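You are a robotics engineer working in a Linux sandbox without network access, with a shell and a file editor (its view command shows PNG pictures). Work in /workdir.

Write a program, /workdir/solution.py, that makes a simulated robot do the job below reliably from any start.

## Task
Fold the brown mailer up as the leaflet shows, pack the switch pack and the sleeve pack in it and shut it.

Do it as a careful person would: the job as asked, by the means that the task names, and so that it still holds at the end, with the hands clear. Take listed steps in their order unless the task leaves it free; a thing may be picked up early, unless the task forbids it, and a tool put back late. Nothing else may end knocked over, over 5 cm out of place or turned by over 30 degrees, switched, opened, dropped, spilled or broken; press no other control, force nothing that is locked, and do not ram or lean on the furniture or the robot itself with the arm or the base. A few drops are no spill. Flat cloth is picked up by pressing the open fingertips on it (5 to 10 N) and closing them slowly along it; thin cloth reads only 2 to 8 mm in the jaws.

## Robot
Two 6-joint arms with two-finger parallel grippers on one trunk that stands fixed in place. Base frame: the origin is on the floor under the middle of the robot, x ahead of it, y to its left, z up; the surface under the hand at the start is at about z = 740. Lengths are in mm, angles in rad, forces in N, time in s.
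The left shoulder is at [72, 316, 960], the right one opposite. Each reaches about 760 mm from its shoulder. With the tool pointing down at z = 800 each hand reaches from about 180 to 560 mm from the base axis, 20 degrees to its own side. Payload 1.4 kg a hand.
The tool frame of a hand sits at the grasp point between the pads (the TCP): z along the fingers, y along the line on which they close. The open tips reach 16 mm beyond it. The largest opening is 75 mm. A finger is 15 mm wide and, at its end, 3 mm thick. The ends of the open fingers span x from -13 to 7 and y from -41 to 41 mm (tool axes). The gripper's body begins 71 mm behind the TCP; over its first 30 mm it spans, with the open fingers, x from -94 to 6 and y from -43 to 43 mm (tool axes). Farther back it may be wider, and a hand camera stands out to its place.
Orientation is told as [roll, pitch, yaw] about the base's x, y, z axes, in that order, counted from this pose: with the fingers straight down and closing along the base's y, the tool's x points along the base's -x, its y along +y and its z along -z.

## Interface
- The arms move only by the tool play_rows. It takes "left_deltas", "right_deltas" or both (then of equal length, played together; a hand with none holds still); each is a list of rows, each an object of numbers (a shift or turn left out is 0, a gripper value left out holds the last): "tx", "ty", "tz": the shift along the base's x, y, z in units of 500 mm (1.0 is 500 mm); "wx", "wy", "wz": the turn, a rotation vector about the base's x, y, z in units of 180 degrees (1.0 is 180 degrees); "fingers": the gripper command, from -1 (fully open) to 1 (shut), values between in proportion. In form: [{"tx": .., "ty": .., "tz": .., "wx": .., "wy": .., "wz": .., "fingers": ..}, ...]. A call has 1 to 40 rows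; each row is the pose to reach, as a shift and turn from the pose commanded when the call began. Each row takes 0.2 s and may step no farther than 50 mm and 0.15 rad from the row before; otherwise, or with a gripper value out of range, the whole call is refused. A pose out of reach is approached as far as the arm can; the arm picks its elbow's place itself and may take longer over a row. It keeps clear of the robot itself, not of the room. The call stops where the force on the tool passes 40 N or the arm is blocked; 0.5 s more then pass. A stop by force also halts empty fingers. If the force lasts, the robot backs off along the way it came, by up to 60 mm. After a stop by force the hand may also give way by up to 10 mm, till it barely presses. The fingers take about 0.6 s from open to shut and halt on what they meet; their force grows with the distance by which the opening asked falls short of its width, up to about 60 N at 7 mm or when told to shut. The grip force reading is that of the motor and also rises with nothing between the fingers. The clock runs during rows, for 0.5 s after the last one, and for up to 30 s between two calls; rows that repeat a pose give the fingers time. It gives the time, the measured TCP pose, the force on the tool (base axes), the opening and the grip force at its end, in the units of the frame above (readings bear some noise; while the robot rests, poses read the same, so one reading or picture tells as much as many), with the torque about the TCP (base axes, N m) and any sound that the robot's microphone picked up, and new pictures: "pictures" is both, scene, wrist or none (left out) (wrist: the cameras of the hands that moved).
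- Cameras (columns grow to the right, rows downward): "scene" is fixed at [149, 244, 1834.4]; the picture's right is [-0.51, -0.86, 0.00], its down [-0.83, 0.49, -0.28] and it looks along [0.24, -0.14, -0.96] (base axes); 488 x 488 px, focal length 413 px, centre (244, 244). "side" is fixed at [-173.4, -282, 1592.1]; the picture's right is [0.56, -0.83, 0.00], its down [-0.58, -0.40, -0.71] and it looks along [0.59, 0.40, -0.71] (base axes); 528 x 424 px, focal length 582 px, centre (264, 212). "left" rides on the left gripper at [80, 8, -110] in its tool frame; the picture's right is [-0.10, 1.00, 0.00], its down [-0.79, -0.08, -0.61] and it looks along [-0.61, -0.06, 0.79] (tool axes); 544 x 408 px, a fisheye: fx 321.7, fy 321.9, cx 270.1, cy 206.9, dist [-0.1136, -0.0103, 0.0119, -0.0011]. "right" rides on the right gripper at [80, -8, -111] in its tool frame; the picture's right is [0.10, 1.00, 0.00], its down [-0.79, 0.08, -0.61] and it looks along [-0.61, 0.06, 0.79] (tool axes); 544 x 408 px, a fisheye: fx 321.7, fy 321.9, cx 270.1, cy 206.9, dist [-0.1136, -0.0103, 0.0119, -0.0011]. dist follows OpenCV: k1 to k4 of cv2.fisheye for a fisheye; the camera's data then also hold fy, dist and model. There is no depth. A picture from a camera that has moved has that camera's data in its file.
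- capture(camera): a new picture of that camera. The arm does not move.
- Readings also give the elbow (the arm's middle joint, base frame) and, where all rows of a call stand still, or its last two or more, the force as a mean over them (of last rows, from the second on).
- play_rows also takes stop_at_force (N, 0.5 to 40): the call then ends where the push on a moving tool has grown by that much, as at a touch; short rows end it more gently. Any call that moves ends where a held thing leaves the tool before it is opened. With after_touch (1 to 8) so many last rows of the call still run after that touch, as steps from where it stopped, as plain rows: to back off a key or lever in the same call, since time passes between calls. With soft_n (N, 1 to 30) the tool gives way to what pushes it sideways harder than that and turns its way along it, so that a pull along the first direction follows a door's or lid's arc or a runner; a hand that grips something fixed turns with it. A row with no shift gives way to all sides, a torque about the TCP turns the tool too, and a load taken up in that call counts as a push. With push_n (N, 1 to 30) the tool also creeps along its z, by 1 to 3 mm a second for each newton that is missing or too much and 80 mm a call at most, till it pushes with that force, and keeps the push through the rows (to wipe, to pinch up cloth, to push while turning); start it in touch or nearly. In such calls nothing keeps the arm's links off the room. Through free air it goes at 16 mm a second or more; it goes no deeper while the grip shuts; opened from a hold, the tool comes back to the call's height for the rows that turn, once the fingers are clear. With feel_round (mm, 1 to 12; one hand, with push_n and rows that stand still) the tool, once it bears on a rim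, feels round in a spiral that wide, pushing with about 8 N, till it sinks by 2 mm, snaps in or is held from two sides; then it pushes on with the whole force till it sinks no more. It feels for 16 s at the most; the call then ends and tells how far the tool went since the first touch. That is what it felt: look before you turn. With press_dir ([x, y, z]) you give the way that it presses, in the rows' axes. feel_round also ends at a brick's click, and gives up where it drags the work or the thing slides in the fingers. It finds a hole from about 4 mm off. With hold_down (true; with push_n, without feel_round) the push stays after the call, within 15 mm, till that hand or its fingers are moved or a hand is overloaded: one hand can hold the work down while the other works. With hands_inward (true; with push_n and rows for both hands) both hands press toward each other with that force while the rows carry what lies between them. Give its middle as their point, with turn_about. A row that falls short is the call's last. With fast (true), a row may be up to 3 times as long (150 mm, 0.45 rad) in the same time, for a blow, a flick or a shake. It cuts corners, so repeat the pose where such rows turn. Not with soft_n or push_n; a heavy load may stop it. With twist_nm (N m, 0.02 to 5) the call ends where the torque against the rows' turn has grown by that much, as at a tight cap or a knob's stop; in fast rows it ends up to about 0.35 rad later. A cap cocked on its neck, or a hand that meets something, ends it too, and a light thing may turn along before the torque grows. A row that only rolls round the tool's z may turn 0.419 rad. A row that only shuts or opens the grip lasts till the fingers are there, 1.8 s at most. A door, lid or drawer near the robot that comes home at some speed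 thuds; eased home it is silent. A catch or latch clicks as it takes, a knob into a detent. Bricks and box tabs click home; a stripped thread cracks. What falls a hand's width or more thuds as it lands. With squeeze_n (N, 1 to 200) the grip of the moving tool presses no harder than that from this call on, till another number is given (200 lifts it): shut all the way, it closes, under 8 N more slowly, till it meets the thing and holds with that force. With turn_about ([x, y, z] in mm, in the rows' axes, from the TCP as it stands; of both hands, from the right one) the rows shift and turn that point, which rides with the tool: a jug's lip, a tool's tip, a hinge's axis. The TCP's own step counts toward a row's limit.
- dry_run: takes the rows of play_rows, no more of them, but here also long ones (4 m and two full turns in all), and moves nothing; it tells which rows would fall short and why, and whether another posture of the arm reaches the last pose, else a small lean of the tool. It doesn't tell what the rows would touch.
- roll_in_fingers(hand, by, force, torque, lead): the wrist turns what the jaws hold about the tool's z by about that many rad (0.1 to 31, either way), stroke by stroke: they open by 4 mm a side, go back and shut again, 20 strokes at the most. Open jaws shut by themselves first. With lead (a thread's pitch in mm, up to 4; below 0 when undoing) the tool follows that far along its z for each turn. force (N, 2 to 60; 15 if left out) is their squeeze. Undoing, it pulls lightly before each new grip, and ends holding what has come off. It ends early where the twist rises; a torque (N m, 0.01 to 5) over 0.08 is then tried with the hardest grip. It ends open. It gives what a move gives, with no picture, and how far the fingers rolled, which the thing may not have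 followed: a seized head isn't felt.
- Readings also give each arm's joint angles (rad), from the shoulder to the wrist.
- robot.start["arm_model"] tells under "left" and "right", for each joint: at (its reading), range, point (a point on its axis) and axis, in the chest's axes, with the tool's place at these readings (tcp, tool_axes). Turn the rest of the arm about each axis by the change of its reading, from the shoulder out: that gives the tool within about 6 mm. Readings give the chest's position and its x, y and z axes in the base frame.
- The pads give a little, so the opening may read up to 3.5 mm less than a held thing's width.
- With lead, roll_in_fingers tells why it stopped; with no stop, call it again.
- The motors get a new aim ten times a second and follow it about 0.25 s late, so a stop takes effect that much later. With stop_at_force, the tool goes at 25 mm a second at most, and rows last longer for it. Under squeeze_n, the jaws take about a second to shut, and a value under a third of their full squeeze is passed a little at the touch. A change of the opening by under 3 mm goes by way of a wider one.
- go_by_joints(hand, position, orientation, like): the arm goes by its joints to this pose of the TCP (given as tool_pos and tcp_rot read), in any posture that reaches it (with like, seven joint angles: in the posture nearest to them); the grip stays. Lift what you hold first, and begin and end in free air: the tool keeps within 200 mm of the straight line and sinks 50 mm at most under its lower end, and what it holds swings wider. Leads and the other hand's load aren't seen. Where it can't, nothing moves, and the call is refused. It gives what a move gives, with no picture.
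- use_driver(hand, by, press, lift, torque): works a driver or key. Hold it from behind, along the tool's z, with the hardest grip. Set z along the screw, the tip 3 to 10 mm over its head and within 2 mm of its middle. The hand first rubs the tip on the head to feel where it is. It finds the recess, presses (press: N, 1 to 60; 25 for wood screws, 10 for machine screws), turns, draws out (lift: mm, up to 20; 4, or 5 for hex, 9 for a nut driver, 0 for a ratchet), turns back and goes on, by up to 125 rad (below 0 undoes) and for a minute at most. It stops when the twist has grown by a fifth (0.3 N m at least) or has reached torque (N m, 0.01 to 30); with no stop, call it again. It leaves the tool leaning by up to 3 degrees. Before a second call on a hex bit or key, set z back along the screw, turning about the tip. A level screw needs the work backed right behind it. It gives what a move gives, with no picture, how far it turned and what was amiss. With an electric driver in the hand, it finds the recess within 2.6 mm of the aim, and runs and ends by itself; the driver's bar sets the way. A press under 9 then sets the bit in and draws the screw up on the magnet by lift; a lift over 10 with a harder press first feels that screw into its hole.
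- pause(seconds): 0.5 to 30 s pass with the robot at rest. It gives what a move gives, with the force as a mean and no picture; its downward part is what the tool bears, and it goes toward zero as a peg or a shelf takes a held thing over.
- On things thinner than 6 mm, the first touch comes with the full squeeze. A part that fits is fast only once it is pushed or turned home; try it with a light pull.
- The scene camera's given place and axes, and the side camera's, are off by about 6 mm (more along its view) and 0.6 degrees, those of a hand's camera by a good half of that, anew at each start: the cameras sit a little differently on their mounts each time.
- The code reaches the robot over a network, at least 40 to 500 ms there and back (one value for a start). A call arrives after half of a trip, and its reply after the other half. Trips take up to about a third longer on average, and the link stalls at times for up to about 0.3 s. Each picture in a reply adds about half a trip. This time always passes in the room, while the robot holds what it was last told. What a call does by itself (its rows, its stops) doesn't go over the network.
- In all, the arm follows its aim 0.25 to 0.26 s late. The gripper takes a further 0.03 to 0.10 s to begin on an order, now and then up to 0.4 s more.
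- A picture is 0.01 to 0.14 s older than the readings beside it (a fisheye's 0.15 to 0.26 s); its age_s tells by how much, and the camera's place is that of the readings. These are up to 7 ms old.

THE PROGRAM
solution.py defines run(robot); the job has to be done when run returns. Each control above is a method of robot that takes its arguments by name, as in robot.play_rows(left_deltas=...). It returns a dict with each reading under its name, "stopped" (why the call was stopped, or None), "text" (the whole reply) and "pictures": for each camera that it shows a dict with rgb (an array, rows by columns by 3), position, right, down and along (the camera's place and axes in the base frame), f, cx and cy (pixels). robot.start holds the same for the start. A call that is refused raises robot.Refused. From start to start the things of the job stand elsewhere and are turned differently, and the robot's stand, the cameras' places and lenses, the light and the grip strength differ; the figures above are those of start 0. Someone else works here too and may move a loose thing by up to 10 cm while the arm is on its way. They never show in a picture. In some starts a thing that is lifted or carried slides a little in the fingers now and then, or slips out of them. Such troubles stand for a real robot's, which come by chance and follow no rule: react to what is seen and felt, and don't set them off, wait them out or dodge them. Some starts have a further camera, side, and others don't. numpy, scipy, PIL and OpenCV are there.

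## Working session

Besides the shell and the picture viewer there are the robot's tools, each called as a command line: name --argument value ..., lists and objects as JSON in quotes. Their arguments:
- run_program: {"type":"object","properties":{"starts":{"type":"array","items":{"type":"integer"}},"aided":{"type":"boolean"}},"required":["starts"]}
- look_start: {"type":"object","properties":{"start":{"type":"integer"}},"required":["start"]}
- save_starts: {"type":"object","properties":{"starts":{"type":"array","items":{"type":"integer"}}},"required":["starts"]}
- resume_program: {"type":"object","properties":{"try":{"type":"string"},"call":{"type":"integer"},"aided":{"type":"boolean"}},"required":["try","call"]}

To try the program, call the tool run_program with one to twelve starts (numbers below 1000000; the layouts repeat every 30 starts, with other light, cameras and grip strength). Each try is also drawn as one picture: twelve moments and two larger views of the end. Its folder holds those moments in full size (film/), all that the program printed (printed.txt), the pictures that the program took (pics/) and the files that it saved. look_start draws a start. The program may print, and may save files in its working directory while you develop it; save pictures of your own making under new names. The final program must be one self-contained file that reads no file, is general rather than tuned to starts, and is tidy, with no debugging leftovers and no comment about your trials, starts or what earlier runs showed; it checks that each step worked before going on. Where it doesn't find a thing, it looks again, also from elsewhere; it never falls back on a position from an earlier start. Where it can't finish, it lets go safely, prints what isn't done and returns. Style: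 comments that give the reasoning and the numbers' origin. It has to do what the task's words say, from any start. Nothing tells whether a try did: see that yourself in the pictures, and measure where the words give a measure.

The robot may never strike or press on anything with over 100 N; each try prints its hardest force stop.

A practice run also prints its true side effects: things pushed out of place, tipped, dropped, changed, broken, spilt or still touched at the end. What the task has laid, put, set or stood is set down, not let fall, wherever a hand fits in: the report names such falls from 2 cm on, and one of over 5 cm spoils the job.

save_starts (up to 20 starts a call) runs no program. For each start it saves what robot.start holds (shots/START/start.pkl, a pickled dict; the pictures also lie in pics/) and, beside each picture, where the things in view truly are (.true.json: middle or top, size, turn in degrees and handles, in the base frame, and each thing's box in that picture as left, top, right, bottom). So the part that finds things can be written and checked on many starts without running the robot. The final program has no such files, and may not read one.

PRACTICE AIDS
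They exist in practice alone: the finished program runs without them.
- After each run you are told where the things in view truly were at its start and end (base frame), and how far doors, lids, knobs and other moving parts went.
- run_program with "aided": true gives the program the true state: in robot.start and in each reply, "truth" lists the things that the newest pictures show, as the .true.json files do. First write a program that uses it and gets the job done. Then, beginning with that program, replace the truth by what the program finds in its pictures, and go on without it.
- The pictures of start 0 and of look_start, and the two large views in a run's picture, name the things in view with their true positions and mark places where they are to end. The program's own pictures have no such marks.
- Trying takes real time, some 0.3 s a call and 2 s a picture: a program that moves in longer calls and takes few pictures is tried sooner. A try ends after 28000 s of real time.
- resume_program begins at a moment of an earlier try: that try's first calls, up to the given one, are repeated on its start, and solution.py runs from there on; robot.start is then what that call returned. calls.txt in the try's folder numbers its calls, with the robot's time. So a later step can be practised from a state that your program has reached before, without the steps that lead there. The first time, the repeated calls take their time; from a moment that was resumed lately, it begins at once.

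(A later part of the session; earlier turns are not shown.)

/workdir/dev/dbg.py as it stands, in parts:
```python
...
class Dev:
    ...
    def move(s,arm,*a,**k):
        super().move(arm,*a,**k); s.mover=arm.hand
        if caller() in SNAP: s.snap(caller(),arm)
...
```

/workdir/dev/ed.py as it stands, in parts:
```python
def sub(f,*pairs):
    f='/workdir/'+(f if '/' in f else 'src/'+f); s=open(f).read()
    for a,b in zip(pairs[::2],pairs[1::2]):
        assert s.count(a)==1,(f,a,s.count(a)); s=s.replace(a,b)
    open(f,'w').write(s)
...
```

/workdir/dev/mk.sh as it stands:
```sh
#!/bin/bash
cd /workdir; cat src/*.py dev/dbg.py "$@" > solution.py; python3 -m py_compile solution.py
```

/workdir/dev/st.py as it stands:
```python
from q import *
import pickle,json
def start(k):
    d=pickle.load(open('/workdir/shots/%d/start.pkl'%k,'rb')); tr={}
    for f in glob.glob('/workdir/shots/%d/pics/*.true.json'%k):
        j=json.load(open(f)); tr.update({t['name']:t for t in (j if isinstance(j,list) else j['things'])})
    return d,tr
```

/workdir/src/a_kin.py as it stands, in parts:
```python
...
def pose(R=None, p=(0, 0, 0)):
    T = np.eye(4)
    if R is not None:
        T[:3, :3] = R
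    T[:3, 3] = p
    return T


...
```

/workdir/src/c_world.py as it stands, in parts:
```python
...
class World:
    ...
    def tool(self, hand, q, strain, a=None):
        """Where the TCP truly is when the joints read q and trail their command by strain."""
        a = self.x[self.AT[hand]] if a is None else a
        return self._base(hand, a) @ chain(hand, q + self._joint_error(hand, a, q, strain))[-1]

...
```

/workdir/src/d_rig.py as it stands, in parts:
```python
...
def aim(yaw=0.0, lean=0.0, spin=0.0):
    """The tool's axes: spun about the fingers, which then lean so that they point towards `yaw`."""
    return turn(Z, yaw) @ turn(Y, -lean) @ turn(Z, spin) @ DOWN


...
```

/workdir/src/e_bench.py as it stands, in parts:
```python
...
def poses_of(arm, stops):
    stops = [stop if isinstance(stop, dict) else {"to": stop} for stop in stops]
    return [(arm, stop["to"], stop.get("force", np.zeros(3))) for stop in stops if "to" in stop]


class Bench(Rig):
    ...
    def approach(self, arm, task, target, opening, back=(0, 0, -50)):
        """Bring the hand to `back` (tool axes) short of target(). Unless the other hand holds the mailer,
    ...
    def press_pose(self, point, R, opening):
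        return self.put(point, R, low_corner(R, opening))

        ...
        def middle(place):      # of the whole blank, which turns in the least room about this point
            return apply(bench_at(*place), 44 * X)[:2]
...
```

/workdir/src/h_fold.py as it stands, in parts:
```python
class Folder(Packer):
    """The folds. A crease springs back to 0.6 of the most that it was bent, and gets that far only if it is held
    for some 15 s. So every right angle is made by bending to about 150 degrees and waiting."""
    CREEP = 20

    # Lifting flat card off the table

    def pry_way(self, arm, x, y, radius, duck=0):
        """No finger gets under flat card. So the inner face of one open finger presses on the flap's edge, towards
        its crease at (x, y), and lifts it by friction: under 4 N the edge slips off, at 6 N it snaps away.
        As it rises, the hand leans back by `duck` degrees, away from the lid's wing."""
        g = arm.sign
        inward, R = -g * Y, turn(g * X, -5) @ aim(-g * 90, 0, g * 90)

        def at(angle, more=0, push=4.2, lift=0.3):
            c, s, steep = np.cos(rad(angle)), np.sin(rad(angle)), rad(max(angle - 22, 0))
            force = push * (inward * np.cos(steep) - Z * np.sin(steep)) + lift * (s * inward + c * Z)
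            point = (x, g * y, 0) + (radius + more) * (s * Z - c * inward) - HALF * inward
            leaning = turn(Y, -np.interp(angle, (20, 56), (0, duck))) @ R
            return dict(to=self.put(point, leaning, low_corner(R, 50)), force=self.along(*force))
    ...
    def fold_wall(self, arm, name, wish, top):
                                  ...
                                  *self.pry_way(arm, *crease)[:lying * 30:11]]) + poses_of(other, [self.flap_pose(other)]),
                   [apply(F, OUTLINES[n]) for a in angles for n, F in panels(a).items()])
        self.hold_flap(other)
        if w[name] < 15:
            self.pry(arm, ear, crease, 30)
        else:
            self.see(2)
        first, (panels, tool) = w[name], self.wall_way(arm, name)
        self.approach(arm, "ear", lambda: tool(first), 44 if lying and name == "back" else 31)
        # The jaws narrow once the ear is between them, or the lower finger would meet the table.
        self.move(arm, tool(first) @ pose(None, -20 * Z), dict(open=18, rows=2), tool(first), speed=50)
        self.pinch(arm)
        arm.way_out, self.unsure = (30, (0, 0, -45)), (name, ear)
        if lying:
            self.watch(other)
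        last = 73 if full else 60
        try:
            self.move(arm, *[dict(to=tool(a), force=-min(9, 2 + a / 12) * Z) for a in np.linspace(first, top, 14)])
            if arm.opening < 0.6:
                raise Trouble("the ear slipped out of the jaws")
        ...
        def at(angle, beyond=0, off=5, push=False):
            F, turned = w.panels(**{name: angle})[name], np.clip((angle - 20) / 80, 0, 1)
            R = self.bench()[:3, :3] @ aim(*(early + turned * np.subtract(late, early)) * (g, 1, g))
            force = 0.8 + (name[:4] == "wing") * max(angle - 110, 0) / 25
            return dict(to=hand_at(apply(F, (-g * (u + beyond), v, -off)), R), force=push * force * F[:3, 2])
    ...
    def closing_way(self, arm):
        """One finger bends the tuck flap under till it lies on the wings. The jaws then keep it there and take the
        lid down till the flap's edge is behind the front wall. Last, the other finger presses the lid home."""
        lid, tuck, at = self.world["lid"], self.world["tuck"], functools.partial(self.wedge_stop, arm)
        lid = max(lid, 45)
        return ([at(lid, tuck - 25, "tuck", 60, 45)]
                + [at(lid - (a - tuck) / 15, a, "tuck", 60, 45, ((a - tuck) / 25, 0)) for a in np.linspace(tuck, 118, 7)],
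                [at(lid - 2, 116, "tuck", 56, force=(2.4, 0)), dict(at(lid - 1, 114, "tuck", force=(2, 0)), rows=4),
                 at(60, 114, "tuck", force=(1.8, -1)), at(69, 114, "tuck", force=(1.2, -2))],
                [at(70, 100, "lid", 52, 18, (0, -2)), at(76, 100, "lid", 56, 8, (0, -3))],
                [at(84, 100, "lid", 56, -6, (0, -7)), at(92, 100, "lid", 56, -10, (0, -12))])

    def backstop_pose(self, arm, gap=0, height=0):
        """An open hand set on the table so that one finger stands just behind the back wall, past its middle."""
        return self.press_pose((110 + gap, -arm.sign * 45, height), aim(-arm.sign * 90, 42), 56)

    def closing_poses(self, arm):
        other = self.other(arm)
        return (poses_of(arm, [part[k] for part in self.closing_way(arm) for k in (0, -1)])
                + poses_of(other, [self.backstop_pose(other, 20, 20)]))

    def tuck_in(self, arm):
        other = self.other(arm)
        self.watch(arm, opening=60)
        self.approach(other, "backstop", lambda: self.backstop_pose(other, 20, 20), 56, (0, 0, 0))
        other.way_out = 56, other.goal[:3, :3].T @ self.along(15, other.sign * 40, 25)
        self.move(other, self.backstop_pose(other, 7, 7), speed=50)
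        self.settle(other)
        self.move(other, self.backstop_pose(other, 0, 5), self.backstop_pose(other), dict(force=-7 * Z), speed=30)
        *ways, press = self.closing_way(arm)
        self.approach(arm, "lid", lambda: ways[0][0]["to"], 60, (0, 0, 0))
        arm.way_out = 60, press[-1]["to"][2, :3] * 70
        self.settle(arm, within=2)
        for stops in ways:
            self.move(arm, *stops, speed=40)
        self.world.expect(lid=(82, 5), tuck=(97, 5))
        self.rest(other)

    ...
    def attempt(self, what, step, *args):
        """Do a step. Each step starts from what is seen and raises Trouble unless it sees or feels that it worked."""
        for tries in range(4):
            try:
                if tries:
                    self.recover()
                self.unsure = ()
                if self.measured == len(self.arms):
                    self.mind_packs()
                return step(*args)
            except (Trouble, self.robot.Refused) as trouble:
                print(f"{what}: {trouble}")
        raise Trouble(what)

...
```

```bash
cd /workdir; cat src/e_bench.py src/f_setup.py
```

```text
def bench_at(x, y, heading):
    return pose(turn(Z, heading), (x, y, TABLE))


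def poses_of(arm, stops):
    stops = [stop if isinstance(stop, dict) else {"to": stop} for stop in stops]
    return [(arm, stop["to"], stop.get("force", np.zeros(3))) for stop in stops if "to" in stop]


class Bench(Rig):
    """Seeing, holding and shifting the mailer. Most poses are given in the bench frame, which goes with the
    mailer: its origin is on the table under the middle of the floor, x points to the lid and y to the left.
    A place of the mailer is that frame's x, y and heading."""
    table = None
    measured = 0    # how many arms are calibrated
    unsure = ()     # the creases that the move under way may leave at any angle
    latched = ""    # the sides, L and R, whose tabs are home

    def bench(self):
        return bench_at(*self.place())

    def place(self):
        return np.array([self.world["x"], self.world["y"], wrap(self.world["yaw"] + 90)])

    def put(self, point, R, at=TIP):
        return self.bench() @ hand_at(point, R, at)

    def along(self, *vector):
        return self.bench()[:3, :3] @ np.array(vector, float)

    # Seeing

    def track(self):
        """Look from above whether the mailer has been shifted, and follow it if so."""
        w, view = self.world, self.view("scene")
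        score, x, y, yaw = find_mailer(view, w, 140, w["yaw"] + np.arange(-48, 49, 3))
        shifted_ = score > find_mailer(view, w, 4, [w["yaw"]])[0] + 0.05
        if shifted_:
            w.expect(x=(x, 6), y=(y, 6), yaw=(yaw, 3))
        if w.spread("yaw") > 2.5:
            w.fit([view], rounds=10)
        return shifted_

    def see(self, moved=1.0, doubt=(), cameras=HANDS, **beliefs):
        """Bring the mailer's place and creases up to date. It may have moved by so many mm; the beliefs say
        what the last move should have left, and the creases in doubt may be at any angle."""
        w = self.world
        held_fast = [part + tag for tag in self.latched for part in ("fear", "bear", "outer", "top", "inner")]
        w.loosen(moved, **{name: 2.5 for name, F in w.panels().items() if name != "floor" and name not in held_fast
                           and w.spread(name) < 5 and apply(F, OUTLINES[name])[:, 2].max() > TABLE + 10})
        w.expect(**beliefs)
        # A shift seen from above may also be a flap that stands otherwise than believed, so both places are tried.
        priors = [w.saved()]
        if moved > 5 or w.spread("yaw") > 3.5:
            self.track()
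            priors.append(w.saved())
        views, results = [self.view(name) for name in cameras], []
        for prior in priors:
            w.restore(prior)
            results.append((self.explain(views, doubt), w.saved(), prior))
        share, fitted, prior = max(results, key=lambda result: result[0])
        w.restore(fitted if share > 0.35 else prior)
        if share <= 0.35:
            raise Trouble("the mailer does not look as it should")
        return share

    def explain(self, views, doubt):
        """Fit the model to these pictures, trying all shapes of the flaps in doubt."""
        w, before = self.world, self.world.saved()
        share = w.fit(views, rounds=10)
        for name in doubt:
            names, angles = SHAPES.get(name, ([name], np.arange(-24, 125, 4.0)[:, None]))
            angles = np.r_[[[w[n] for n in names]], angles]
            scores = w.scan(views, names, angles, self.table)
            # Each degree from the belief has to be paid for with 3 mm2; an ear that stands out gives 600 and more.
            scores[1:] -= 60 + 3 * abs(angles[1:] - angles[0]).max(1)
            if scores.argmax():
                w.restore(before)
                w.expect(**{n: (angle, 8) for n, angle in zip(names, angles[scores.argmax()])})
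                before = w.saved()
                share = w.fit(views, rounds=10)
        return share

    def watch(self, *arms, opening=75, level=False):
        """Free hands go to where their cameras look into the mailer from their side, or level across its top."""
        x, y, height, yaw, lean = (-15, 150, 32, 88, 40) if level else (-25, 180, 170, 75, 26)
        for arm in arms:
            self.release(arm)
            *middle, heading = self.place()
            self.travel(arm, bench_at(*middle, np.clip(heading, -12, 12))
                        @ hand_at((x, arm.sign * y, height), aim(-arm.sign * yaw, lean)), opening)

    def rest(self, *arms):
        for arm in arms:
            self.release(arm)
            self.travel(arm, hand_at((290, arm.sign * 410, 920), aim(arm.sign * 15, 15)), 75)

    # Taking hold and letting go

    def approach(self, arm, task, target, opening, back=(0, 0, -50)):
        """Bring the hand to `back` (tool axes) short of target(). Unless the other hand holds the mailer,
        someone may shift it meanwhile, and then the hand follows it."""
        self.release(arm)
        for _ in range(3):
            self.travel(arm, target() @ pose(None, back), opening)
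            if self.other(arm).task or not self.track():
                break
            self.see(3)
        arm.task, arm.way_out = task, (opening, back)

    def release(self, *arms):
        """Take the force off, open the jaws and draw back the way the hand came."""
        for arm in arms:
            if arm.task:
                (opening, back), arm.task = arm.way_out, None
                ways = [arm.goal @ pose(None, back), shifted(arm.goal, 40 * Z), arm.goal]
                self.move(arm, {}, dict(open=opening, rows=1 + 2 * (abs(opening - arm.opening) > 3)),
                          max(ways, key=lambda T: min(arm.room(T), -0.03)), speed=70, squeeze_n=200)

    def pinch(self, arm, least=0.6):
        """Shut the jaws on card. One thickness reads 1 to 3 mm, since the pads give."""
        self.move(arm, dict(open=0, rows=5))
        if not least < arm.opening < least + 6:
            raise Trouble(f"the {arm.hand} hand's jaws read {arm.opening} mm on the {arm.task}")

    def press_pose(self, point, R, opening):
        return self.put(point, R, low_corner(R, opening))

    def flap_pose(self, arm):
        return max((self.press_pose((0, arm.sign * 163, 3), aim(-arm.sign * yaw, 35), 75) for yaw in (90, 70, 50, 30)),
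                   key=lambda T: min(arm.room(T), 0.3))

    def hold_flap(self, arm):
        """Pin the blank by the flat side flap, with both fingertips so that it can't turn."""
        if arm.task != "side flap":
            self.approach(arm, "side flap", lambda: self.flap_pose(arm), 75, (0, 0, -32))
            self.move(arm, self.flap_pose(arm), dict(force=-18 * Z), speed=40)

    def front_pose(self, arm, angle=None):
        w = self.world
        fold = w.panels(front=w["front"] if angle is None else angle)["front"] @ inv(w.panels(front=90)["front"])
        return fold @ self.put((-56.5, arm.sign * 38, 30), aim(-arm.sign * 90, 42))

    def hold_front(self, arm, angle):
        """Pinch the front wall from above, set it to this angle and press it down."""
        if arm.task != "front wall":
            self.approach(arm, "front wall", lambda: self.front_pose(arm), 30, (0, 0, -60))
            self.move(arm, self.front_pose(arm), speed=50)
            self.pinch(arm)
        self.move(arm, dict(to=self.front_pose(arm, angle), force=-9 * Z, rows=4))
        self.world.expect(front=(angle, 4))

    def side_pose(self, arm):
        return self.put((-18, arm.sign * 90, 30), aim(0, 37))

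    def side_hold(self, arm):
        return [(arm, self.side_pose(arm), -10 * Z)]

    def hold_side(self, arm, force=8):
        """Pinch the finished side wall (10 mm thick) from above and press it down."""
        if arm.task != "side wall":
            self.approach(arm, "side wall", lambda: self.side_pose(arm), 32, (-26, 0, -51))
            self.move(arm, self.side_pose(arm), speed=60)
            self.pinch(arm, 6)
        self.move(arm, dict(force=-force * Z))

    # Shifting the mailer

    def crowding(self, card):
        """A function of the bench frame: what these points of the mailer would lack of 12 mm from other things."""
        card = apply(inv(self.bench()), card[::2])
        tree = cKDTree(np.concatenate([[(0, 0, 0)], *(p for name, p in self.things.items() if name != "leaflet")]))

        def lack(G):
            points = apply(G, card)
            gaps = self.table.leaflet_gap(points), tree.query(points, distance_upper_bound=12)[0].min()
            return sum(max(0, 12 - gap) for gap in gaps) + max(0, self.table.edge + 75 - G[0, 3])
        return lack

    def bring(self, wish, poses, shapes=(), by=None):
        """The wrists turn little, so each step wants the mailer in a place of its own. Find the place nearest to
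        the wish where these hand poses have room, and the mailer too, also in the shapes that it will take;
        then shift it there: with one hand on a finished side wall, else by dragging."""
        B, things = self.bench(), np.concatenate([[(0, 0, 0)], *self.things.values()])
        crowding = self.crowding(np.concatenate([self.card(), *shapes]))

        def lack(place, most=np.inf):
            G = bench_at(*place)
            total = 6 * crowding(G)
            for arm, T, force in poses:
                if total < most:
                    T = G @ inv(B) @ T
                    room, free = arm.room(T), arm.clearance(T, {30}, things, 0)
                    if room > -1 and force.any():
                        free = min(free, mount_gap(chain(arm.hand, arm.command(T, force))))
                    total += 600 * max(0, 0.06 - room) + 4 * max(0, 10 - free)
            return total
        steps = np.array(list(itertools.product(range(-100, 41, 10), range(-60, 61, 15), range(-12, 13, 3))))
        distances, least, goal = np.linalg.norm(steps * (0.4, 0.5, 2), axis=1), np.inf, None
        for k in distances.argsort():
            if distances[k] >= least:
                break
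            cost = distances[k] + lack(wish + steps[k], least - distances[k])
            if cost < least:
                least, goal = cost, wish + steps[k]
        for k in range(16):
            off = goal - self.place()
            if np.hypot(*off[:2]) < 22 and abs(wrap(off[2])) < 5 and lack(self.place()) <= lack(goal) + 20 + 10 * k:
                return
            self.slide(by, goal) if by else self.drag(goal)
        raise Trouble("the mailer can't be brought to where the hands reach it")

    def slide(self, arm, goal):
        """Shift the box by its side wall, with the other hand out of the way of the lid."""
        other = self.other(arm)
        if other.task or abs(wrap(goal[2] - self.place()[2])) > 15:
            self.rest(other)
        self.hold_side(arm, 1)
        B = self.bench()
        self.move(arm, *[dict(to=between(B, bench_at(*goal), s) @ inv(B) @ arm.goal, force=-Z)
                         for s in np.linspace(0, 1, 7)[1:]], dict(force=-8 * Z))
        self.world.expect(x=(goal[0], 6), y=(goal[1], 6), yaw=(goal[2] - 90, 3))
        self.see(cameras=("scene", arm.hand))

    def next_place(self, goal):
        """Where one stroke is to take the blank: up to 25 degrees and 45 mm on, clear of the other things."""
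        now, crowding = self.place(), self.crowding(self.card())

        def middle(place):      # of the whole blank, which turns in the least room about this point
            return apply(bench_at(*place), 44 * X)[:2]
        ahead, turning, options = middle(goal) - middle(now), wrap(goal[2] - now[2]), []
        for share, dx, dy in itertools.product((1, 0.5, 0), (0, -8, -20, -40, -70), (0, -20, 20, -50, 50)):
            step = ahead / max(1, np.linalg.norm(ahead) / 45) + (dx, dy)
            step /= max(1, np.linalg.norm(step) / 45)
            part = share * np.clip(turning, -25, 25)
            place = np.r_[middle(now) + step - middle((0, 0, now[2] + part)), now[2] + part]
            options.append((np.linalg.norm(ahead - step) / 2 + 3 * abs(turning - part)
                            + 3 * sum(crowding(bench_at(*p)) for p in (place, (now + place) / 2)), tuple(place)))
        return min(options)[1]

    def strokes(self, arm, place):
        """Where this hand can press on flat card, best first, and how far it then goes to take the blank to that place.
        Card grips the table as well as it grips the finger, so it follows by only 0.6 of the stroke."""
        g, F, D, card = arm.sign, self.world.panels(), bench_at(*place) @ inv(self.bench()), self.card()
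        raised = card[card[:, 2] > TABLE + 10]
        standing, later = (np.concatenate([[(0, 0, 0)], p, *self.things.values()]) for p in (raised, apply(D, raised)))
        spots = [apply(F[NAMES[panel_at(np.array([s * u, v]))]], (s * u, v, HALF)) for s in (1, -1)
                 for u, v in ((178, 0), (125, 0), (25, 240), (90, 185), (90, -85), (40, 0))]
        for p in sorted(spots, key=lambda p: -g * (p + apply(D, p))[1]):
            way = (apply(D, p) - p) / 0.6
            start = p + Z - way * min(0.2, 20 / (np.linalg.norm(way) + 1))
            bearing = deg(np.arctan2(p[1] - 300 * g, p[0] - 60))
            if p[2] < TABLE + 7 and min(start[0], start[0] + way[0]) > self.table.edge + 20:
                for R in (aim(-g * 60, 20, g * 10), aim(bearing, 30), aim(bearing, 50), aim(-g * 80, 5, g * 10)):
                    T = hand_at(start, R)
                    if all(arm.room(P) > 0.08 and arm.clearance(P, {0}, near, 0) > 8
                           for P, near in ((T, standing), (shifted(T, 22 * Z), standing), (shifted(T, way), later),
                                           (shifted(T, way) @ pose(None, -60 * Z), later))):
                        yield T, way

    def pair_of_strokes(self, place):
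        """The best strokes of the two hands with which the arms stay 5 cm apart."""
        L, R = self.left, self.right

        def apart(left, right):
            a, b = (crust([*apply(T, hand_solids(0)), *arm_solids(chain(arm.hand, arm.posture(T)))])
                    for arm, T in ((L, left), (R, right)))
            return left[1, 3] > right[1, 3] and cKDTree(a).query(b, distance_upper_bound=50)[0].min() > 50
        pairs = itertools.product(*(enumerate(self.strokes(arm, place)) for arm in (L, R)))
        for (_, a), (_, b) in sorted(pairs, key=lambda pair: pair[0][0] + pair[1][0]):
            if apart(a[0], b[0]) and apart(shifted(*a), shifted(*b)):
                return {L: a, R: b}
        raise Trouble("the hands reach no flat part of the blank")

    def drag(self, goal):
        """One stroke with a shut fingertip of each hand."""
        arms = self.left, self.right
        self.release(*arms)
        place = self.next_place(goal)
        strokes = self.pair_of_strokes(place)
        for arm in sorted(arms, key=lambda arm: -np.linalg.norm(self.other(arm).tip() - strokes[arm][0][:3, 3])):
            self.travel(arm, shifted(strokes[arm][0], 22 * Z), 0)
        if self.track():
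            return
        plans = {}
        for arm, (T, way) in strokes.items():
            force = 3.3 * way / (np.linalg.norm(way) + 1) - 5 * Z     # friction is about 0.7
            plans[arm] = arm.line(dict(to=T, speed=35), dict(force=-5 * Z), dict(force=force),
                                  dict(to=shifted(T, way), force=force, rows=10), dict(force=force, rows=2),
                                  dict(force=-3 * Z, rows=2), dict(to=shifted(T, way) @ pose(None, -60 * Z), speed=150))
            arm.task, arm.way_out = "blank", (0, (0, 0, -40))
        self.play(plans)
        self.left.task = self.right.task = None
        self.see(x=(place[0], 12), y=(place[1], 12), yaw=(place[2] - 90, 5))


class Setup(Bench):
    """Finding the things, and measuring the arms against the flat blank."""

    def stand_back(self, *arms):
        """The arms fold up and swing outwards as far as is safe, where they hide least from the scene camera."""
        for arm in arms:
            self.release(arm)
            poses = [pose(turn(Z, arm.sign * yaw), (60, arm.sign * 300, 975)) @ hand_at(195 * X, aim(0, 8))
                     for yaw in range(80, 0, -10)]
            points = self.obstacles(arm)
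            self.travel(arm, max(poses, key=lambda T: min(arm.clearance(T, {75}, points), 20)), 75)

    def note_table(self, view):
        """Furniture may stand beyond the table's ends, so the arms stay within 5 cm of them."""
        self.table = Table(view)
        self.things = {"leaflet": self.table.leaflet, "tray": self.table.tray}
        for arm, end in zip((self.right, self.left), self.table.ends):
            arm.bound = max(arm.bound, min(abs(end), 620) + 50)

    def survey(self):
        w = self.world
        w.expect(x=(430, 15), y=(30, 15))       # only the middle of the search, which covers all that the arms reach
        self.note_table(self.view("scene"))
        self.stand_back(self.left, self.right)
        for camera in self.fixed:
            view = self.view(camera)
            score, x, y, yaw = find_mailer(view, w, 300, np.arange(-180, 180, 3.0))
            if score > 0.5:
                w.expect(x=(x, 15), y=(y, 15), yaw=(yaw, 4))
                w.fit([view], rounds=10)
                self.overview = [view]
                return self.note_things()
        raise Trouble("the flat mailer is not to be seen")

    def note_things(self):
        """Read the table and the packs from the survey's picture, with the camera's place as it is now known."""
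        view = self.overview[0]
        view.T = self.world.camera(view)
        self.note_table(view)
        self.packs = {}
        for name in PACKS:
            self.note_pack(name, find_pack(view, name, (450, 0), 620))

    def note_pack(self, name, T):
        self.packs[name] = T
        self.things.pop(name, None)
        if T is not None:
            half = PACKS[name][0] / 2
            self.things[name] = apply(T, lattice(-half, half, 10))

    def seat_camera(self, arm, view):
        """Find how the hand's camera sits on its mount from where it sees the two open fingertips."""
        mount = self.given_mount[arm.hand]
        tips = finger_tips(view, mount, 75)
        if tips is None:
            return False
        model = [(5, s * 38.5, 15.5) for s in (1, -1)]
        fit = optimize.least_squares(lambda d: (view.project(mount @ pose(None, d), model) - tips).ravel(), np.zeros(3))
        if abs(fit.fun).max() > 2 or abs(fit.x).max() > 16:
            return False
        self.world.mount[arm.hand] = mount @ pose(None, fit.x)
        return True

    def viewpoint(self, arm, back, height, yaw, lean, spin):
        """A pose over the middle of the blank, leaning more or standing farther back where it must."""
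        g, middle, points = arm.sign, apply(self.bench(), 45 * X), self.obstacles(arm)
        away = middle - (60, 300 * g, TABLE)
        bearing = deg(np.arctan2(away[1], away[0]))
        poses = [hand_at(middle - (back + farther) * unit(away) + height * Z, aim(bearing + g * yaw, lean + more, g * spin))
                 for farther in (0, 25, -25, 50, -50, 80, -80, 120) for more in range(0, 31, 6)]
        return next((T for T in poses if arm.room(T) > 0.2 and arm.clearance(T, {75}, points) > 35), arm.goal)

    def calibrate(self, arm):
        """The joints read up to 4 degrees wrong, which is some 3 cm at the fingers. The blank's outline is known,
        so pictures of it from six postures give these errors, to about half a millimetre at the fingers."""
        w, seated, good = self.world, False, 0
        postures = ((-20, 90, 0, 25, 0), (0, 60, -50, 40, 30), (30, 70, 0, 10, 70), (-40, 60, 0, 45, 0),
                    (20, 60, 45, 35, -50), (60, 50, 0, 0, -75))
        for posture in postures * 2:
            self.travel(arm, self.viewpoint(arm, *posture), 0 if seated else 75)
            self.track()
            view, before = self.view(arm.hand), w.saved()
            seated = seated or self.seat_camera(arm, view)
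            if seated and w.fit([view], rounds=12) > 0.7:
                good += 1
            else:
                w.restore(before)
            arm.goal = arm.now()
            if good == len(postures):
                self.measured += 1
                self.note_things()
                return self.rest(arm)
        raise Trouble(f"the {arm.hand} hand's camera does not make out the blank")
```

```bash
cd /workdir; cat src/g_packs.py; cat dev/ed.py; cat dev/t.sh
```

```text
class Packer(Setup):
    """Handling the two packs."""

    def locate(self, name):
        """Find a pack on the table: from above, then with the arms out of the way, then with the hands' cameras."""
        def search(camera):
            self.note_pack(name, find_pack(self.view(camera), name, (450, 0), 620))
            return self.packs[name] is not None
        if search("scene"):
            return
        self.stand_back(self.left, self.right)
        if search("scene"):
            return
        for arm in self.arms.values():
            self.travel(arm, hand_at((330, arm.sign * 400, 960), aim(arm.sign * 15, 5)), 75)
            if search(arm.hand):
                return
        raise Trouble(f"the {name} is not to be seen")

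    def grasps(self, arm, name, P, plain=False):
        """The tool poses, best first, that take a pack at P across its width with the tips 4 mm over the table.
        Only a plain one, upright at the middle, fits into the box."""
        height = PACKS[name][0][2]
        card = self.card()
        points = np.concatenate([[(0, 0, 0)], card[card[:, 2] > TABLE + 6],
                                 *(p for other, p in self.things.items() if other != name)])
        kinds = itertools.product((8, 0, 20, 30, 40, -12, -25), (0, 9, -9), (0, -30, 30))
        for lean, tilt, along in sorted(kinds, key=lambda k: abs(k[0] - 8) + 2 * abs(k[1]) + abs(k[2]) / 2)[:2 if plain else None]:
            poses = [P @ pose(turn(Z, flip)) @ hand_at((along, 0, 4 + abs(tilt) / 2 - height / 2), turn(X, tilt) @ aim(0, lean))
                     for flip in (0, 180)]
            for T in sorted(poses, key=lambda T: -arm.room(T)):
                if min(arm.room(T), arm.room(shifted(T, 45 * Z))) > 0.07 and arm.clearance(T, {75}, points, 0) > 4:
                    yield T

    def grasp(self, arm, name, plain=False):
        return next(self.grasps(arm, name, self.packs[name], plain), None)

    def carrier(self, name):
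        """The arm on the pack's side."""
        if self.packs[name] is None:
            self.locate(name)
        return self.left if self.packs[name][1, 3] > self.world["y"] else self.right

    def pick(self, arm, name, plain=False):
        """Hover over the pack till its own camera sees it where it was thought to be, then take it and lift it."""
        size = PACKS[name][0]
        self.release(arm)
        for _ in range(4):
            believed, T = self.packs[name], self.grasp(arm, name, plain)
            if T is None:
                raise Trouble(f"the {arm.hand} hand can't take the {name} as it lies")
            self.travel(arm, shifted(T, 45 * Z), 75)
            seen = find_pack(self.view(arm.hand), name, believed[:3, 3], 30)
            if seen is None:
                self.locate(name)
                continue
            self.note_pack(name, seen)
            if np.linalg.norm(seen[:3, 3] - believed[:3, 3]) < 12 and abs(seen[:3, 0] @ believed[:3, 0]) > 0.98:
                break
        else:
            raise Trouble(f"the {name} is not where it seems to be")
        T = seen @ pose(turn(Z, 180 * (seen[:3, 0] @ believed[:3, 0] < 0))) @ inv(believed) @ T
        arm.task, arm.way_out = name, (75, T[2, :3] * 45)
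        self.move(arm, shifted(T, 24 * Z), speed=60)
        self.settle(arm, within=3)
        self.move(arm, T, speed=50)
        # 15 N holds a pack many times over and doesn't crush it.
        self.move(arm, dict(open=0, rows=6), squeeze_n=15)
        self.check_grip(arm, name)
        self.note_pack(name, None)
        arm.load = inv(T) @ seen, size / 2
        self.move(arm, shifted(T, 25 * Z))

    @staticmethod
    def check_grip(arm, name):
        if abs(arm.opening - PACKS[name][0][1]) > 6:
            raise Trouble(f"the {name} is not in the {arm.hand} hand")

    def set_down(self, arm, name, T, out):
        """Lower the pack till it bears on something, open only a little, and rise by `out`."""
        self.move(arm, shifted(T, 12 * Z))
        self.settle(arm, within=2)
        self.move(arm, T, dict(force=-2 * Z), speed=40)
        self.check_grip(arm, name)
        arm.load, arm.way_out = None, (PACKS[name][0][1] + 8, T[:3, :3].T @ out)
        self.move(arm, dict(open=arm.way_out[0], force=-Z, rows=3), squeeze_n=200)
        self.release(arm)

    def in_the_way(self, name, P):
        """By how much a pack at P is nearer than 315 mm to where the mailer is folded: the side flaps reach
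        223 mm, and the fingers work beyond them."""
        middle = min(400, self.table.near / self.table.back[0] - 290), 10
        half = PACKS[name][0] / 2
        return 315 - np.linalg.norm(apply(P, lattice(-half, half, 30))[:, :2] - middle, axis=1).min()

    def parking(self, arm, name):
        """The tool pose that lays the carried pack aside, on the bare table, where a plain grasp can take it."""
        (seat, half), table = arm.load, self.table
        tree, here = cKDTree(np.concatenate([self.card(), *self.things.values()])), arm.goal @ seat
        places = [pose(turn(Z, yaw), (x, arm.sign * y, TABLE + half[2]))
                  for x in np.arange(table.edge + 60, 560, 25) for y in range(280, 480, 15) for yaw in range(0, 360, 20)]
        unseen = cKDTree(np.r_[[(0, 0, 0)], table.unseen])

        def cost(P):    # out of the way and in the scene camera's sight, with little carrying and turning
            return (4 * max(0, self.in_the_way(name, P) + 35) + 2 * max(0, 70 - unseen.query(P[:3, 3])[0])
                    + np.linalg.norm(P[:3, 3] - here[:3, 3]) / 4 - 20 * P[:3, 0] @ here[:3, 0])
        for P in sorted(places, key=cost):
            points = apply(P, lattice(-half, half, 30))
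            if (points[:, 0].min() > table.edge + 25 and table.ends[0] + 25 < points[:, 1].min()
                    and points[:, 1].max() < table.ends[1] - 25 and tree.query(points)[0].min() > 30
                    and min(arm.room(shifted(P, h * Z) @ inv(seat)) for h in (0, 45)) > 0.1
                    and arm.clearance(shifted(P, 9 * Z) @ inv(seat), {75}, tree.data, 0) > 4
                    and any(arm.room(T) > 0.2 for T in self.grasps(arm, name, P, True))):
                return P @ inv(seat)
        return shifted(arm.goal, -25 * Z)

    def lay_aside(self, name):
        """Move a pack that lies in the way of the folding, or where no plain grasp can take it."""
        arm = self.carrier(name)
        if self.grasp(arm, name, True) is not None and (self.latched or self.in_the_way(name, self.packs[name]) < 0):
            return
        try:
            self.pick(arm, name)
            T, seat = self.parking(arm, name), arm.load[0]
            self.travel(arm, shifted(T, 25 * Z))
            self.set_down(arm, name, T, 45 * Z)
        finally:
            arm.load = None
        self.note_pack(name, T @ seat)
        self.rest(arm)

    def mind_packs(self):
        """Look from above whether someone has shifted a pack that is waiting, and keep it out of the way."""
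        waiting = {name: P for name, P in self.packs.items() if P is not None}
        view = self.view("scene") if waiting else None
        for name, P in waiting.items():
            seen = find_pack(view, name, P[:3, 3], 130)
            if seen is not None and np.linalg.norm(seen[:3, 3] - P[:3, 3]) > 35:
                self.note_pack(name, seen)
                self.lay_aside(name)

    def box_pose(self, arm, level, lean=8):
        return self.put((-1, 0, level + 5), aim(-arm.sign * 90, lean))

    def packed(self, name, level, *cameras):
        """Whether one of these cameras sees the pack lying within the box's walls."""
        half, B = PACKS[name][0] / 2, self.bench()
        found = (find_pack(self.view(camera), name, B[:3, 3], 45, TABLE + level) for camera in cameras)
        return any(P is not None and (abs(apply(inv(B) @ P, lattice(-half, half))[:, :2]) < (60, 88)).all() for P in found)

    def pack(self, name, level):
        """Lay a pack into the box, on this level. The box is first turned by 48 degrees towards the carrying arm,
        so that the wrist clears the open lid."""
        if self.packs[name] is None:    # it has left the fingers, and not been seen since
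            self.stand_back(self.left, self.right)
            if self.packed(name, level, "scene"):
                return
        self.lay_aside(name)
        arm = self.carrier(name)
        holder, above = self.other(arm), (88 - level) * Z
        self.bring((400, 0, arm.sign * 48), self.side_hold(holder)
                   + poses_of(arm, [shifted(self.box_pose(arm, level), k * above) for k in (0, 1)]), by=holder)
        self.rest(holder)
        self.watch(arm)
        self.see(3, cameras=("scene", arm.hand))
        try:
            self.pick(arm, name, True)
            lean = deg(np.arcsin(np.hypot(*arm.goal[:2, 2])))
            for _ in range(3):
                self.travel(arm, shifted(self.box_pose(arm, level, lean), above + self.along(-10, 0, 0)))
                if not self.track():
                    break
            self.check_grip(arm, name)
            self.set_down(arm, name, self.box_pose(arm, level, lean), above + self.along(-8, 0, 0))
        finally:
            arm.load = None
        if not self.packed(name, level, arm.hand, "scene"):
            raise Trouble(f"the {name} is not to be seen in the box")
        self.watch(arm)
        self.see(3, cameras=("scene", arm.hand))
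def sub(f,*pairs):
    f='/workdir/'+(f if '/' in f else 'src/'+f); s=open(f).read()
    for a,b in zip(pairs[::2],pairs[1::2]):
        assert s.count(a)==1,(f,a,s.count(a)); s=s.replace(a,b)
    open(f,'w').write(s)
def cut(f,a,b,new):
    f='/workdir/'+(f if '/' in f else 'src/'+f); s=open(f).read(); i=s.index(a); j=s.index(b,i+1) if b else len(s); open(f,'w').write(s[:i]+new+s[j:])
#!/bin/bash
# troubles of a batch
cd /workdir; for d in runs/$1*/; do grep '^!!\|MOVED\|FAIL' $d/report.txt | grep -v 'heard: click\|The mailer is folded' | sed "s|^|${d:9:-1} |; s/(the readings.*//; s/; the commanded.*//" | cut -c1-170; done
```

```bash
cd /workdir/dev; python3 - <<'E'
from ed import *
sub('h_fold.py',
'''        self.approach(arm, "ear", lambda: tool(first), 44 if lying and name == "back" else 31)
        # The jaws narrow once the ear is between them, or the lower finger would meet the table.
        self.move(arm, tool(first) @ pose(None, -20 * Z), dict(open=18, rows=2), tool(first), speed=50)
''',
'''        # The jaws open no wider than keeps the lower finger off the table.
        self.approach(arm, "ear", lambda: tool(first), {"back": 44, "front": 24}[name] if lying else 31)
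        self.move(arm, tool(first), speed=50)
''',
'((a - tuck) / 25, 0)', '((a - tuck) / 28, 0)',
'''                [at(lid - 2, 116, "tuck", 56, force=(2.4, 0)), dict(at(lid - 1, 114, "tuck", force=(2, 0)), rows=4),
                 at(60, 114, "tuck", force=(1.8, -1)), at(69, 114, "tuck", force=(1.2, -2))],''',
'''                [at(lid - 2, 116, "tuck", 52, force=(2, 0)), dict(at(lid - 1, 114, "tuck", force=(1.7, 0)), rows=4),
                 at(60, 114, "tuck", force=(1.6, -1)), at(69, 114, "tuck", force=(1, -2))],''',
'''    def backstop_pose(self, arm, gap=0, height=0):
        """An open hand set on the table so that one finger stands just behind the back wall, past its middle."""
        return self.press_pose((110 + gap, -arm.sign * 45, height), aim(-arm.sign * 90, 42), 56)''',
'''    def backstop_pose(self, arm, gap=0, height=0):
        """An open hand set on the table so that one finger stands just behind the back wall, past its middle.
        The arms come close there, so with each new try it stays farther to its own side."""
        return self.press_pose((110 + gap, arm.sign * (12 * self.tries - 45), height), aim(-arm.sign * 90, 42), 56)''',
'poses_of(other, [self.backstop_pose(other, 20, 20)]))','poses_of(other, [self.backstop_pose(other, 34, 20)]))',
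'lambda: self.backstop_pose(other, 20, 20), 56','lambda: self.backstop_pose(other, 15, 20), 56',
'''        for tries in range(4):
            try:
                if tries:''','''        for self.tries in range(4):
            try:
                if self.tries:''',
'''    CREEP = 20
''','''    CREEP = 20
    tries = 0       # how often the step under way has failed
''')
E
cat dbg.py; cat mock.py | head -120
```

```text
import pickle, os, traceback, glob, copy
np.set_printoptions(precision=1, suppress=True, linewidth=200)
SHORT={"front wall":"front","back wall":"back","lid":"lid","tuck flap":"tuck"}
for _a,_b in (("left","L"),("right","R")):
    for _c,_d in (("front ear","fear"),("back ear","bear"),("lid wing","wing"),("outer wall","outer"),("wall top","top"),("inner wall","inner")): SHORT[_a+" "+_c]=_d+_b
class Logged:
    def __init__(s, robot):
        s._r = robot; s.start = robot.start; s.Refused = robot.Refused; s.n=0; s.truth={}; s.t=0
    def __getattr__(s, n):
        if n.startswith("_"): raise AttributeError(n)
        f = getattr(s._r, n)
        def g(**k):
            r = f(**k); s.n+=1; s.t=r.get("t",s.t)
            for l in r["text"].split("\n"):
                if l and not l.startswith(('t:','left_','right_','chest','truth','taken','stops so')) and 'joints allow' not in l and n!="capture": print("   #",s.n,l[:160])
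            if r.get("pictures"):
                for t in r.get("truth",[]):
                    if t["name"][13:] in SHORT: s.truth[SHORT[t["name"][13:]]]=t["now"]
                    if t["name"]=="brown mailer": s.truth["M"]=(*t["centre"],t["yaw"],t["tilt"])
                    if t["name"].endswith("pack"): s.__dict__.setdefault("packs",{})[t["name"]]=t
            return r
        return g
class Dev:
    shots=0
    def view(s,name):
        v=super().view(name); s.__dict__.setdefault("fresh",[]).append(v); return v
    def _send(s,steps,options):
        q0={a:a.q.copy() for a in steps[0]}
        try: return super()._send(steps,options)
        finally:
            for a in steps[0]:
                g=s.world.true_joints(a.hand,a.goal); n=s.world.true_joints(a.hand,a.now())
                if g is None or n is None: continue
                f=lambda v:" ".join("%6.2f"%x for x in v)
                open("joints.txt","a").write("%3d %s %2d | mv %s | strain %s | lag %s | short %s | F %s | felt %s | miss %s | q %s\n"%(s.robot.n,a.hand[0],len(steps),f(deg(a.q-q0[a])),f(deg(a.strain())),f(a.lag),f(deg(g-n)),f(a.force),f(a.felt),f(a.miss()),f(a.q)))
    def report(s,tag,*a):
        w=s.world; tr=s.robot.truth; last=s.__dict__.setdefault('last',{}); new=[k for k in sorted(tr) if k!="M" and (abs(tr[k]-last.get(k,0))>2.5 or tag.startswith("see") and abs(tr[k]-w[k])>4)]
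        line="%d t%d %s %s | %.0f,%.0f,%.0f"%(s.robot.n,s.robot.t,tag," ".join("%.2f"%x if isinstance(x,float) else str(x) for x in a),*s.place())
        if "M" in tr: M=tr["M"]; line+=" e(%.0f,%.0f,%.0f)%s"%(w["x"]-M[0],w["y"]-M[1],wrap(w["yaw"]-M[3])," tilt%d"%M[4] if M[4]>2 else "")
        line+=" "+" ".join("%s=%.0f%s"%(k,tr[k],"/%.0f"%w[k] if tag.startswith("see") and abs(tr[k]-w[k])>2 else "") for k in new)
        for n,t in s.robot.__dict__.pop("packs",{}).items():
            c=np.array(t["centre"])
            if np.linalg.norm(c-last.get(n,0))>4 and (tag.startswith("see") or "down" in tag) and not (last.get(n+"in") and np.linalg.norm(c[:2]-s.place()[:2])<30):
                line+=" %s%s,%d"%(n[:2],ii(c),t["tilt"]); last[n]=c; last[n+"in"]=np.linalg.norm(c[:2]-s.place()[:2])<30
        open("report.txt","a").write(line+"\n"); last.update({k:tr[k] for k in new})
        vs=[]
        for v in s.__dict__.get("fresh",[]):
            u=copy.copy(v); u.soft=None; u.rgb=cv2.imencode(".jpg",u.rgb,[1,96,7,0x111111])[1]; u.hidden=cv2.imencode(".png",u.hidden)[1]; vs.append(u.__dict__)
        pickle.dump(dict(n=s.robot.n,tag=tag,views=vs,world=dict(w.__dict__),truth=dict(tr),arms={h:(a.now(),a.opening,a.q) for h,a in s.arms.items()},full={h:{k:v for k,v in a.__dict__.items() if k!="world"} for h,a in s.arms.items()},st={k:getattr(s,k,None) for k in ("latched","unsure","packs")}),open("shots.pkl","ab"))
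        s.fresh=[]; s.robot.truth={}
    def see(s,*a,**k):
        sh="FAIL"
        try: sh=super().see(*a,**k); return sh
        finally: s.report("see:"+caller(),sh)
    def track(s):
        r=super().track()
        if r and caller()!="see": s.report("MOVED:"+caller())
        return r
    def note_pack(s,name,T):
        P=s.packs.get(name)
        if P is not None and T is not None and np.linalg.norm(P[:3,3]-T[:3,3])>14: print("PACK SHIFT",caller(),name,ii(P[:2,3]),ii(T[:2,3]),s.robot.n)
        super().note_pack(name,T)
    def locate(s,name):
        print("locate",caller(),name,s.robot.n); super().locate(name)
    def snap(s,tag,arm):
        if "truth" in s.robot.start or PEEK:
            for c in ("side" if "side" in s.fixed else "scene",arm.hand): s.view(c)
        s.report(tag,arm.tag,ii(apply(inv(s.bench()),arm.tip())),"m"+ii(arm.miss()@s.bench()[:3,:3]),"op%.1f"%arm.opening)
    def move(s,arm,*a,**k):
        super().move(arm,*a,**k); s.mover=arm.hand
        if caller() in SNAP: s.snap(caller(),arm)
    def wait(s,t):
        s.snap("top",s.arms[s.mover]); super().wait(t)
    def attempt(s,what,step,*args):
        done=s.__dict__.setdefault("finished",[])
        if what in done: return
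        if len(done)>=UPTO: raise Trouble("upto")
        open("report.txt","a").write("== %d %s\n"%(len(done),what))
        try: super().attempt(what,step,*args)
        finally:
            if s.__dict__.get("fresh"): s.report("see:end")
        done.append(what); s.check("s%d"%len(done))
    def check(s,tag):
        st={k:v for k,v in s.__dict__.items() if k not in("robot","world","arms","left","right","views","overview","fresh","table")}; st["tab"]=s.table.__dict__
        d=dict(st=st,world=s.world.__dict__,arms={h:{k:v for k,v in a.__dict__.items() if k!="world"} for h,a in s.arms.items()},overview=[v.__dict__ for v in s.__dict__.get("overview",[])])
        r=s.robot.pause(seconds=0.5); d["n"]=s.robot.n; d["tag"]=tag; d["key"]=np.r_[r["t"],r["left_tool_pos"],r["right_tool_pos"]]
        pickle.dump(d,open("ck_%s.pkl"%tag,"wb")); open("report.txt","a").write("ck %d t%d\n"%(s.robot.n,s.robot.t))
        open("/workdir/dev/ck.txt","a").write(" ".join(map(str,d["key"]))+" "+os.path.abspath("ck_%s.pkl"%tag)+"\n")
        if not QUIET: print("CHECKPOINT",tag,"call",s.robot.n)
QUIET=True; SNAP={"tuck_in"}; UPTO=99; PEEK=False
import builtins,sys
def print(*a,**k):
    line=" ".join(map(str,a)); open("report.txt","a").write("!! "+line[:200]+"\n")
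    if line.startswith(("Not done","The mailer")): builtins.print(line[:60])
def ii(v): return "("+",".join("%d"%round(x) for x in v)+")"
def caller(): return sys._getframe(2).f_code.co_name
def run(robot):
    s,tag=begin(robot,Folder)
    try: s.work()
    except Exception: print(traceback.format_exc()[-200:]); raise
def restore(robot,run,n):
    """state as reported at call n of that run"""
    d=glob.glob("/workdir/runs/"+run)[0]; k=[int(l.split()[1]) for l in open(d+"/report.txt") if l.startswith("ck ")]
    s,_=begin(robot,Folder,d+"/ck_s%d.pkl"%(int(open(d+"/report.txt").read().split("== ")[1].split()[0])+sum(c<=n for c in k))); f=open(d+"/shots.pkl","rb")
    while True:
        r=pickle.load(f)
        if r["n"]==n: break
    s.world.__dict__.update(r["world"]); s.robot.n=n; s.__dict__.update(r.get("st",{}))
    for h,a in s.arms.items():
        if "full" in r: a.__dict__.update(r["full"][h])
        else: a.told=read_pose(robot.start,h); a.goal=a.now(); a.task=None
    return s
def tell(s,tag,arm,*names):
    s.view(arm.hand); s.view("side" if "side" in s.fixed else "scene"); tr=dict(s.robot.truth)
    builtins.print(s.robot.n,tag,ii(apply(inv(s.bench()),arm.tip())),"op%.1f"%arm.opening,*["%.1f"%tr.get(k,np.nan) for k in names]); s.report(tag); return tr
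def begin(robot,cls,given=None):
    robot=Logged(robot); C=type("D",(Dev,cls),{}); r=robot.start
    if r["t"]==0: return C(robot),None
    key=np.r_[r["t"],r["left_tool_pos"],r["right_tool_pos"]]
    e,_,f=min((np.abs(np.array(l.split()[:7],float)-key).sum(),-i,l.split()[7]) for i,l in enumerate(open("/workdir/dev/ck.txt")))
    f=given or f; d=pickle.load(open(f,"rb")); print("resumed",f,"mismatch %.1f"%e)
    s=C.__new__(C); s.things={}; s.__dict__.update(d["st"]); s.robot=robot; robot.n=d["n"]; s.world=World(); s.world.__dict__.update(d["world"]); s.arms={}
    for h in HANDS:
        a=Arm.__new__(Arm); a.__dict__.update(d["arms"][h]); a.world=s.world; a.read(r); s.arms[h]=a
    s.table=Table.__new__(Table); s.table.__dict__.update(s.tab); s.left,s.right=s.arms.values(); s.overview=[]
    for v in d["overview"]: u=View.__new__(View); u.__dict__.update(v); s.overview.append(u)
    return s,d["tag"]
"""mock.py k1 k2 .. [v]: kinematic dry run of the whole program on saved layouts"""
from st import *
import sys,time,traceback
class Rb:
    class Refused(Exception): pass
def tele(a,T):
    q=a.world.true_joints(a.hand,T); a.q=a.world.reading_for(a.hand,q,np.zeros(6)); a.told=chain(a.hand,a.q)[-1]
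class Mock(Folder):
    rows=0; verbose=False
    def play(s,plans,**o):
        n=max(map(len,plans.values())); s.rows+=n+4; who=[f.name for f in traceback.extract_stack()[-5:-1] if f.name not in("move","attempt","work")]
        for k in range(n):
            for a,p in plans.items():
                T,F,op=p[min(k,len(p)-1)]; a.order(T,F); tele(a,T)
                if op is not None: a.opening=op if op>0 else {"ear":2,"front wall":2,"back ear":2,"tuck flap":2,"side wall":8.5,"side flap's edge":8.5,"switch pack":54,"sleeve pack":45}.get(a.task,0)
            if k%3 and k<n-1: continue
            for a in plans:
                ld,a.load=a.load,None
                for what,v in (("room",a.room(a.goal)*100),("thing",a.clearance(a.goal,{round(a.opening)},np.concatenate([[(0,0,0)],*[p for n_,p in s.things.items() if n_!=a.task]]),0)-2),("arm",a.clearance(a.goal,{round(a.opening)},crust(s.other(a).solids()),0)+3)):
                    key=(a.tag,what,"/".join(who[-2:]))
                    if v<0: s.bad[key]=min(s.bad.get(key,0),round(v))
                a.load=ld
    def settle(s,*a,**k): pass
    def wait(s,t): s.rows+=5*t
    def track(s): return False
    def view(s,n): return n
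    def see(s,moved=1,doubt=(),cameras=(),**b):
        s.world.expect(**{n:((40 if 'ear' in n else 22) if v[1]==15 else v[0],1) for n,v in b.items()})
        c=s.crowding(s.card())(s.bench())
        if c>8: s.bad["crowd",]=round(c)
    def seat(s,a): s.heard=""; s._n=0; Folder.seat(s,a)
    def release(s,*a):
        if any(x.task=="top" for x in a): s.heard="click"
        Folder.release(s,*a)
    def bring(s,wish,poses,*a,**k):
        if s.verbose:
            D=bench_at(*wish)@inv(s.bench()); th=np.concatenate(list(s.things.values()))
            print("      at wish:",*["%d%s r%.2f c%d"%(i,x.tag,x.room(D@T),x.clearance(D@T,{30},th,0)) for i,(x,T,_) in enumerate(poses) if x.room(D@T)<.08 or x.clearance(D@T,{30},th,0)<8])
        Folder.bring(s,wish,poses,*a,**k)
    def drag(s,g): s.drags+=1; Folder.drag(s,g)
    def survey(s):
        v=View('scene',s.robot.start['pictures']['scene'])
        for a in s.arms.values(): v.hide(v.T,a.solids(),3)
        m=s.tr['brown mailer']; s.world.expect(x=(m['centre'][0],1),y=(m['centre'][1],1),yaw=(m['yaw'],1)); s.note_table(v); s.stand_back(s.left,s.right); s.packs={}
        s.left.bound=max(s.left.bound,s.tr['sleeve pack']['centre'][1]+130)
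        for n in PACKS: s.note_pack(n,pose(turn(Z,s.tr[n]['yaw']),s.tr[n]['centre']))
    def note_things(s): pass
    def packed(s,*a): return True
    def seat_camera(s,a,v): return True
    def attempt(s,what,step,*args):
        s.bad={}; s.drags=0; t0=time.process_time()
        try: step(*args)
        except Trouble as e: print("  !!",what,e,s.place().round(),[f.name for f in traceback.extract_tb(e.__traceback__)][2:]); raise
        if s.bad or s.verbose or s.drags>7: print("  ",what,s.place().round(),"t%d cpu%.0f d%d"%(s.rows/5,time.process_time()-t0,s.drags),*[" ".join(k)+"=%d"%v for k,v in s.bad.items()],s.packs[args[0]][:2,3].round() if 'aside' in what else "")
def mock(k,verbose=False):
    global find_pack
    r=Rb(); r.start,tr=start(k); s=Mock(r); s.tr=tr; s.verbose=verbose; s.world.fit=lambda *a,**k:1.0
    Folder.pick.__globals__['find_pack']=lambda v,n,*a:s.packs[n]
    print("start",k); t0=time.time()
    try:
        for st in s.steps(): s.attempt(*st)
    except Trouble: pass
    print("   edge %d near %d  t%d cpu %d"%(s.table.edge,s.table.near/s.table.back[0],s.rows/5,time.time()-t0)); return s
if __name__=="__main__":
    for k in sys.argv[1:]:
        if k!="v": mock(int(k),"v" in sys.argv)
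```

```bash
cd /workdir/dev; python3 - <<'E'
from ed import *
sub('h_fold.py','''        for self.tries in range(4):
            try:
                if self.tries:''','''        for tries in range(4):
            self.tries = tries
            try:
                if tries:''')
E
cd ..; bash dev/mk.sh; cd dev; (python3 mock.py 11 21 3 > /tmp/m1.txt &  python3 mock.py 28 29 26 > /tmp/m2.txt; wait); cat /tmp/m1.txt /tmp/m2.txt | cut -c1-200
```

```text
start 11
   edge 215 near 719  t1021 cpu 26
start 21
   edge 315 near 793  t1034 cpu 28
start 3
   edge 275 near 752  t1026 cpu 26
start 28
   edge 235 near 728  t1007 cpu 25
start 29
   edge 235 near 702  t1010 cpu 26
start 26
   find the things [392.  27.  14.] t9 cpu0 d0 L thing stand_back/travel=-17 L arm stand_back/travel=-12 
   edge 280 near 769  t998 cpu 26
```

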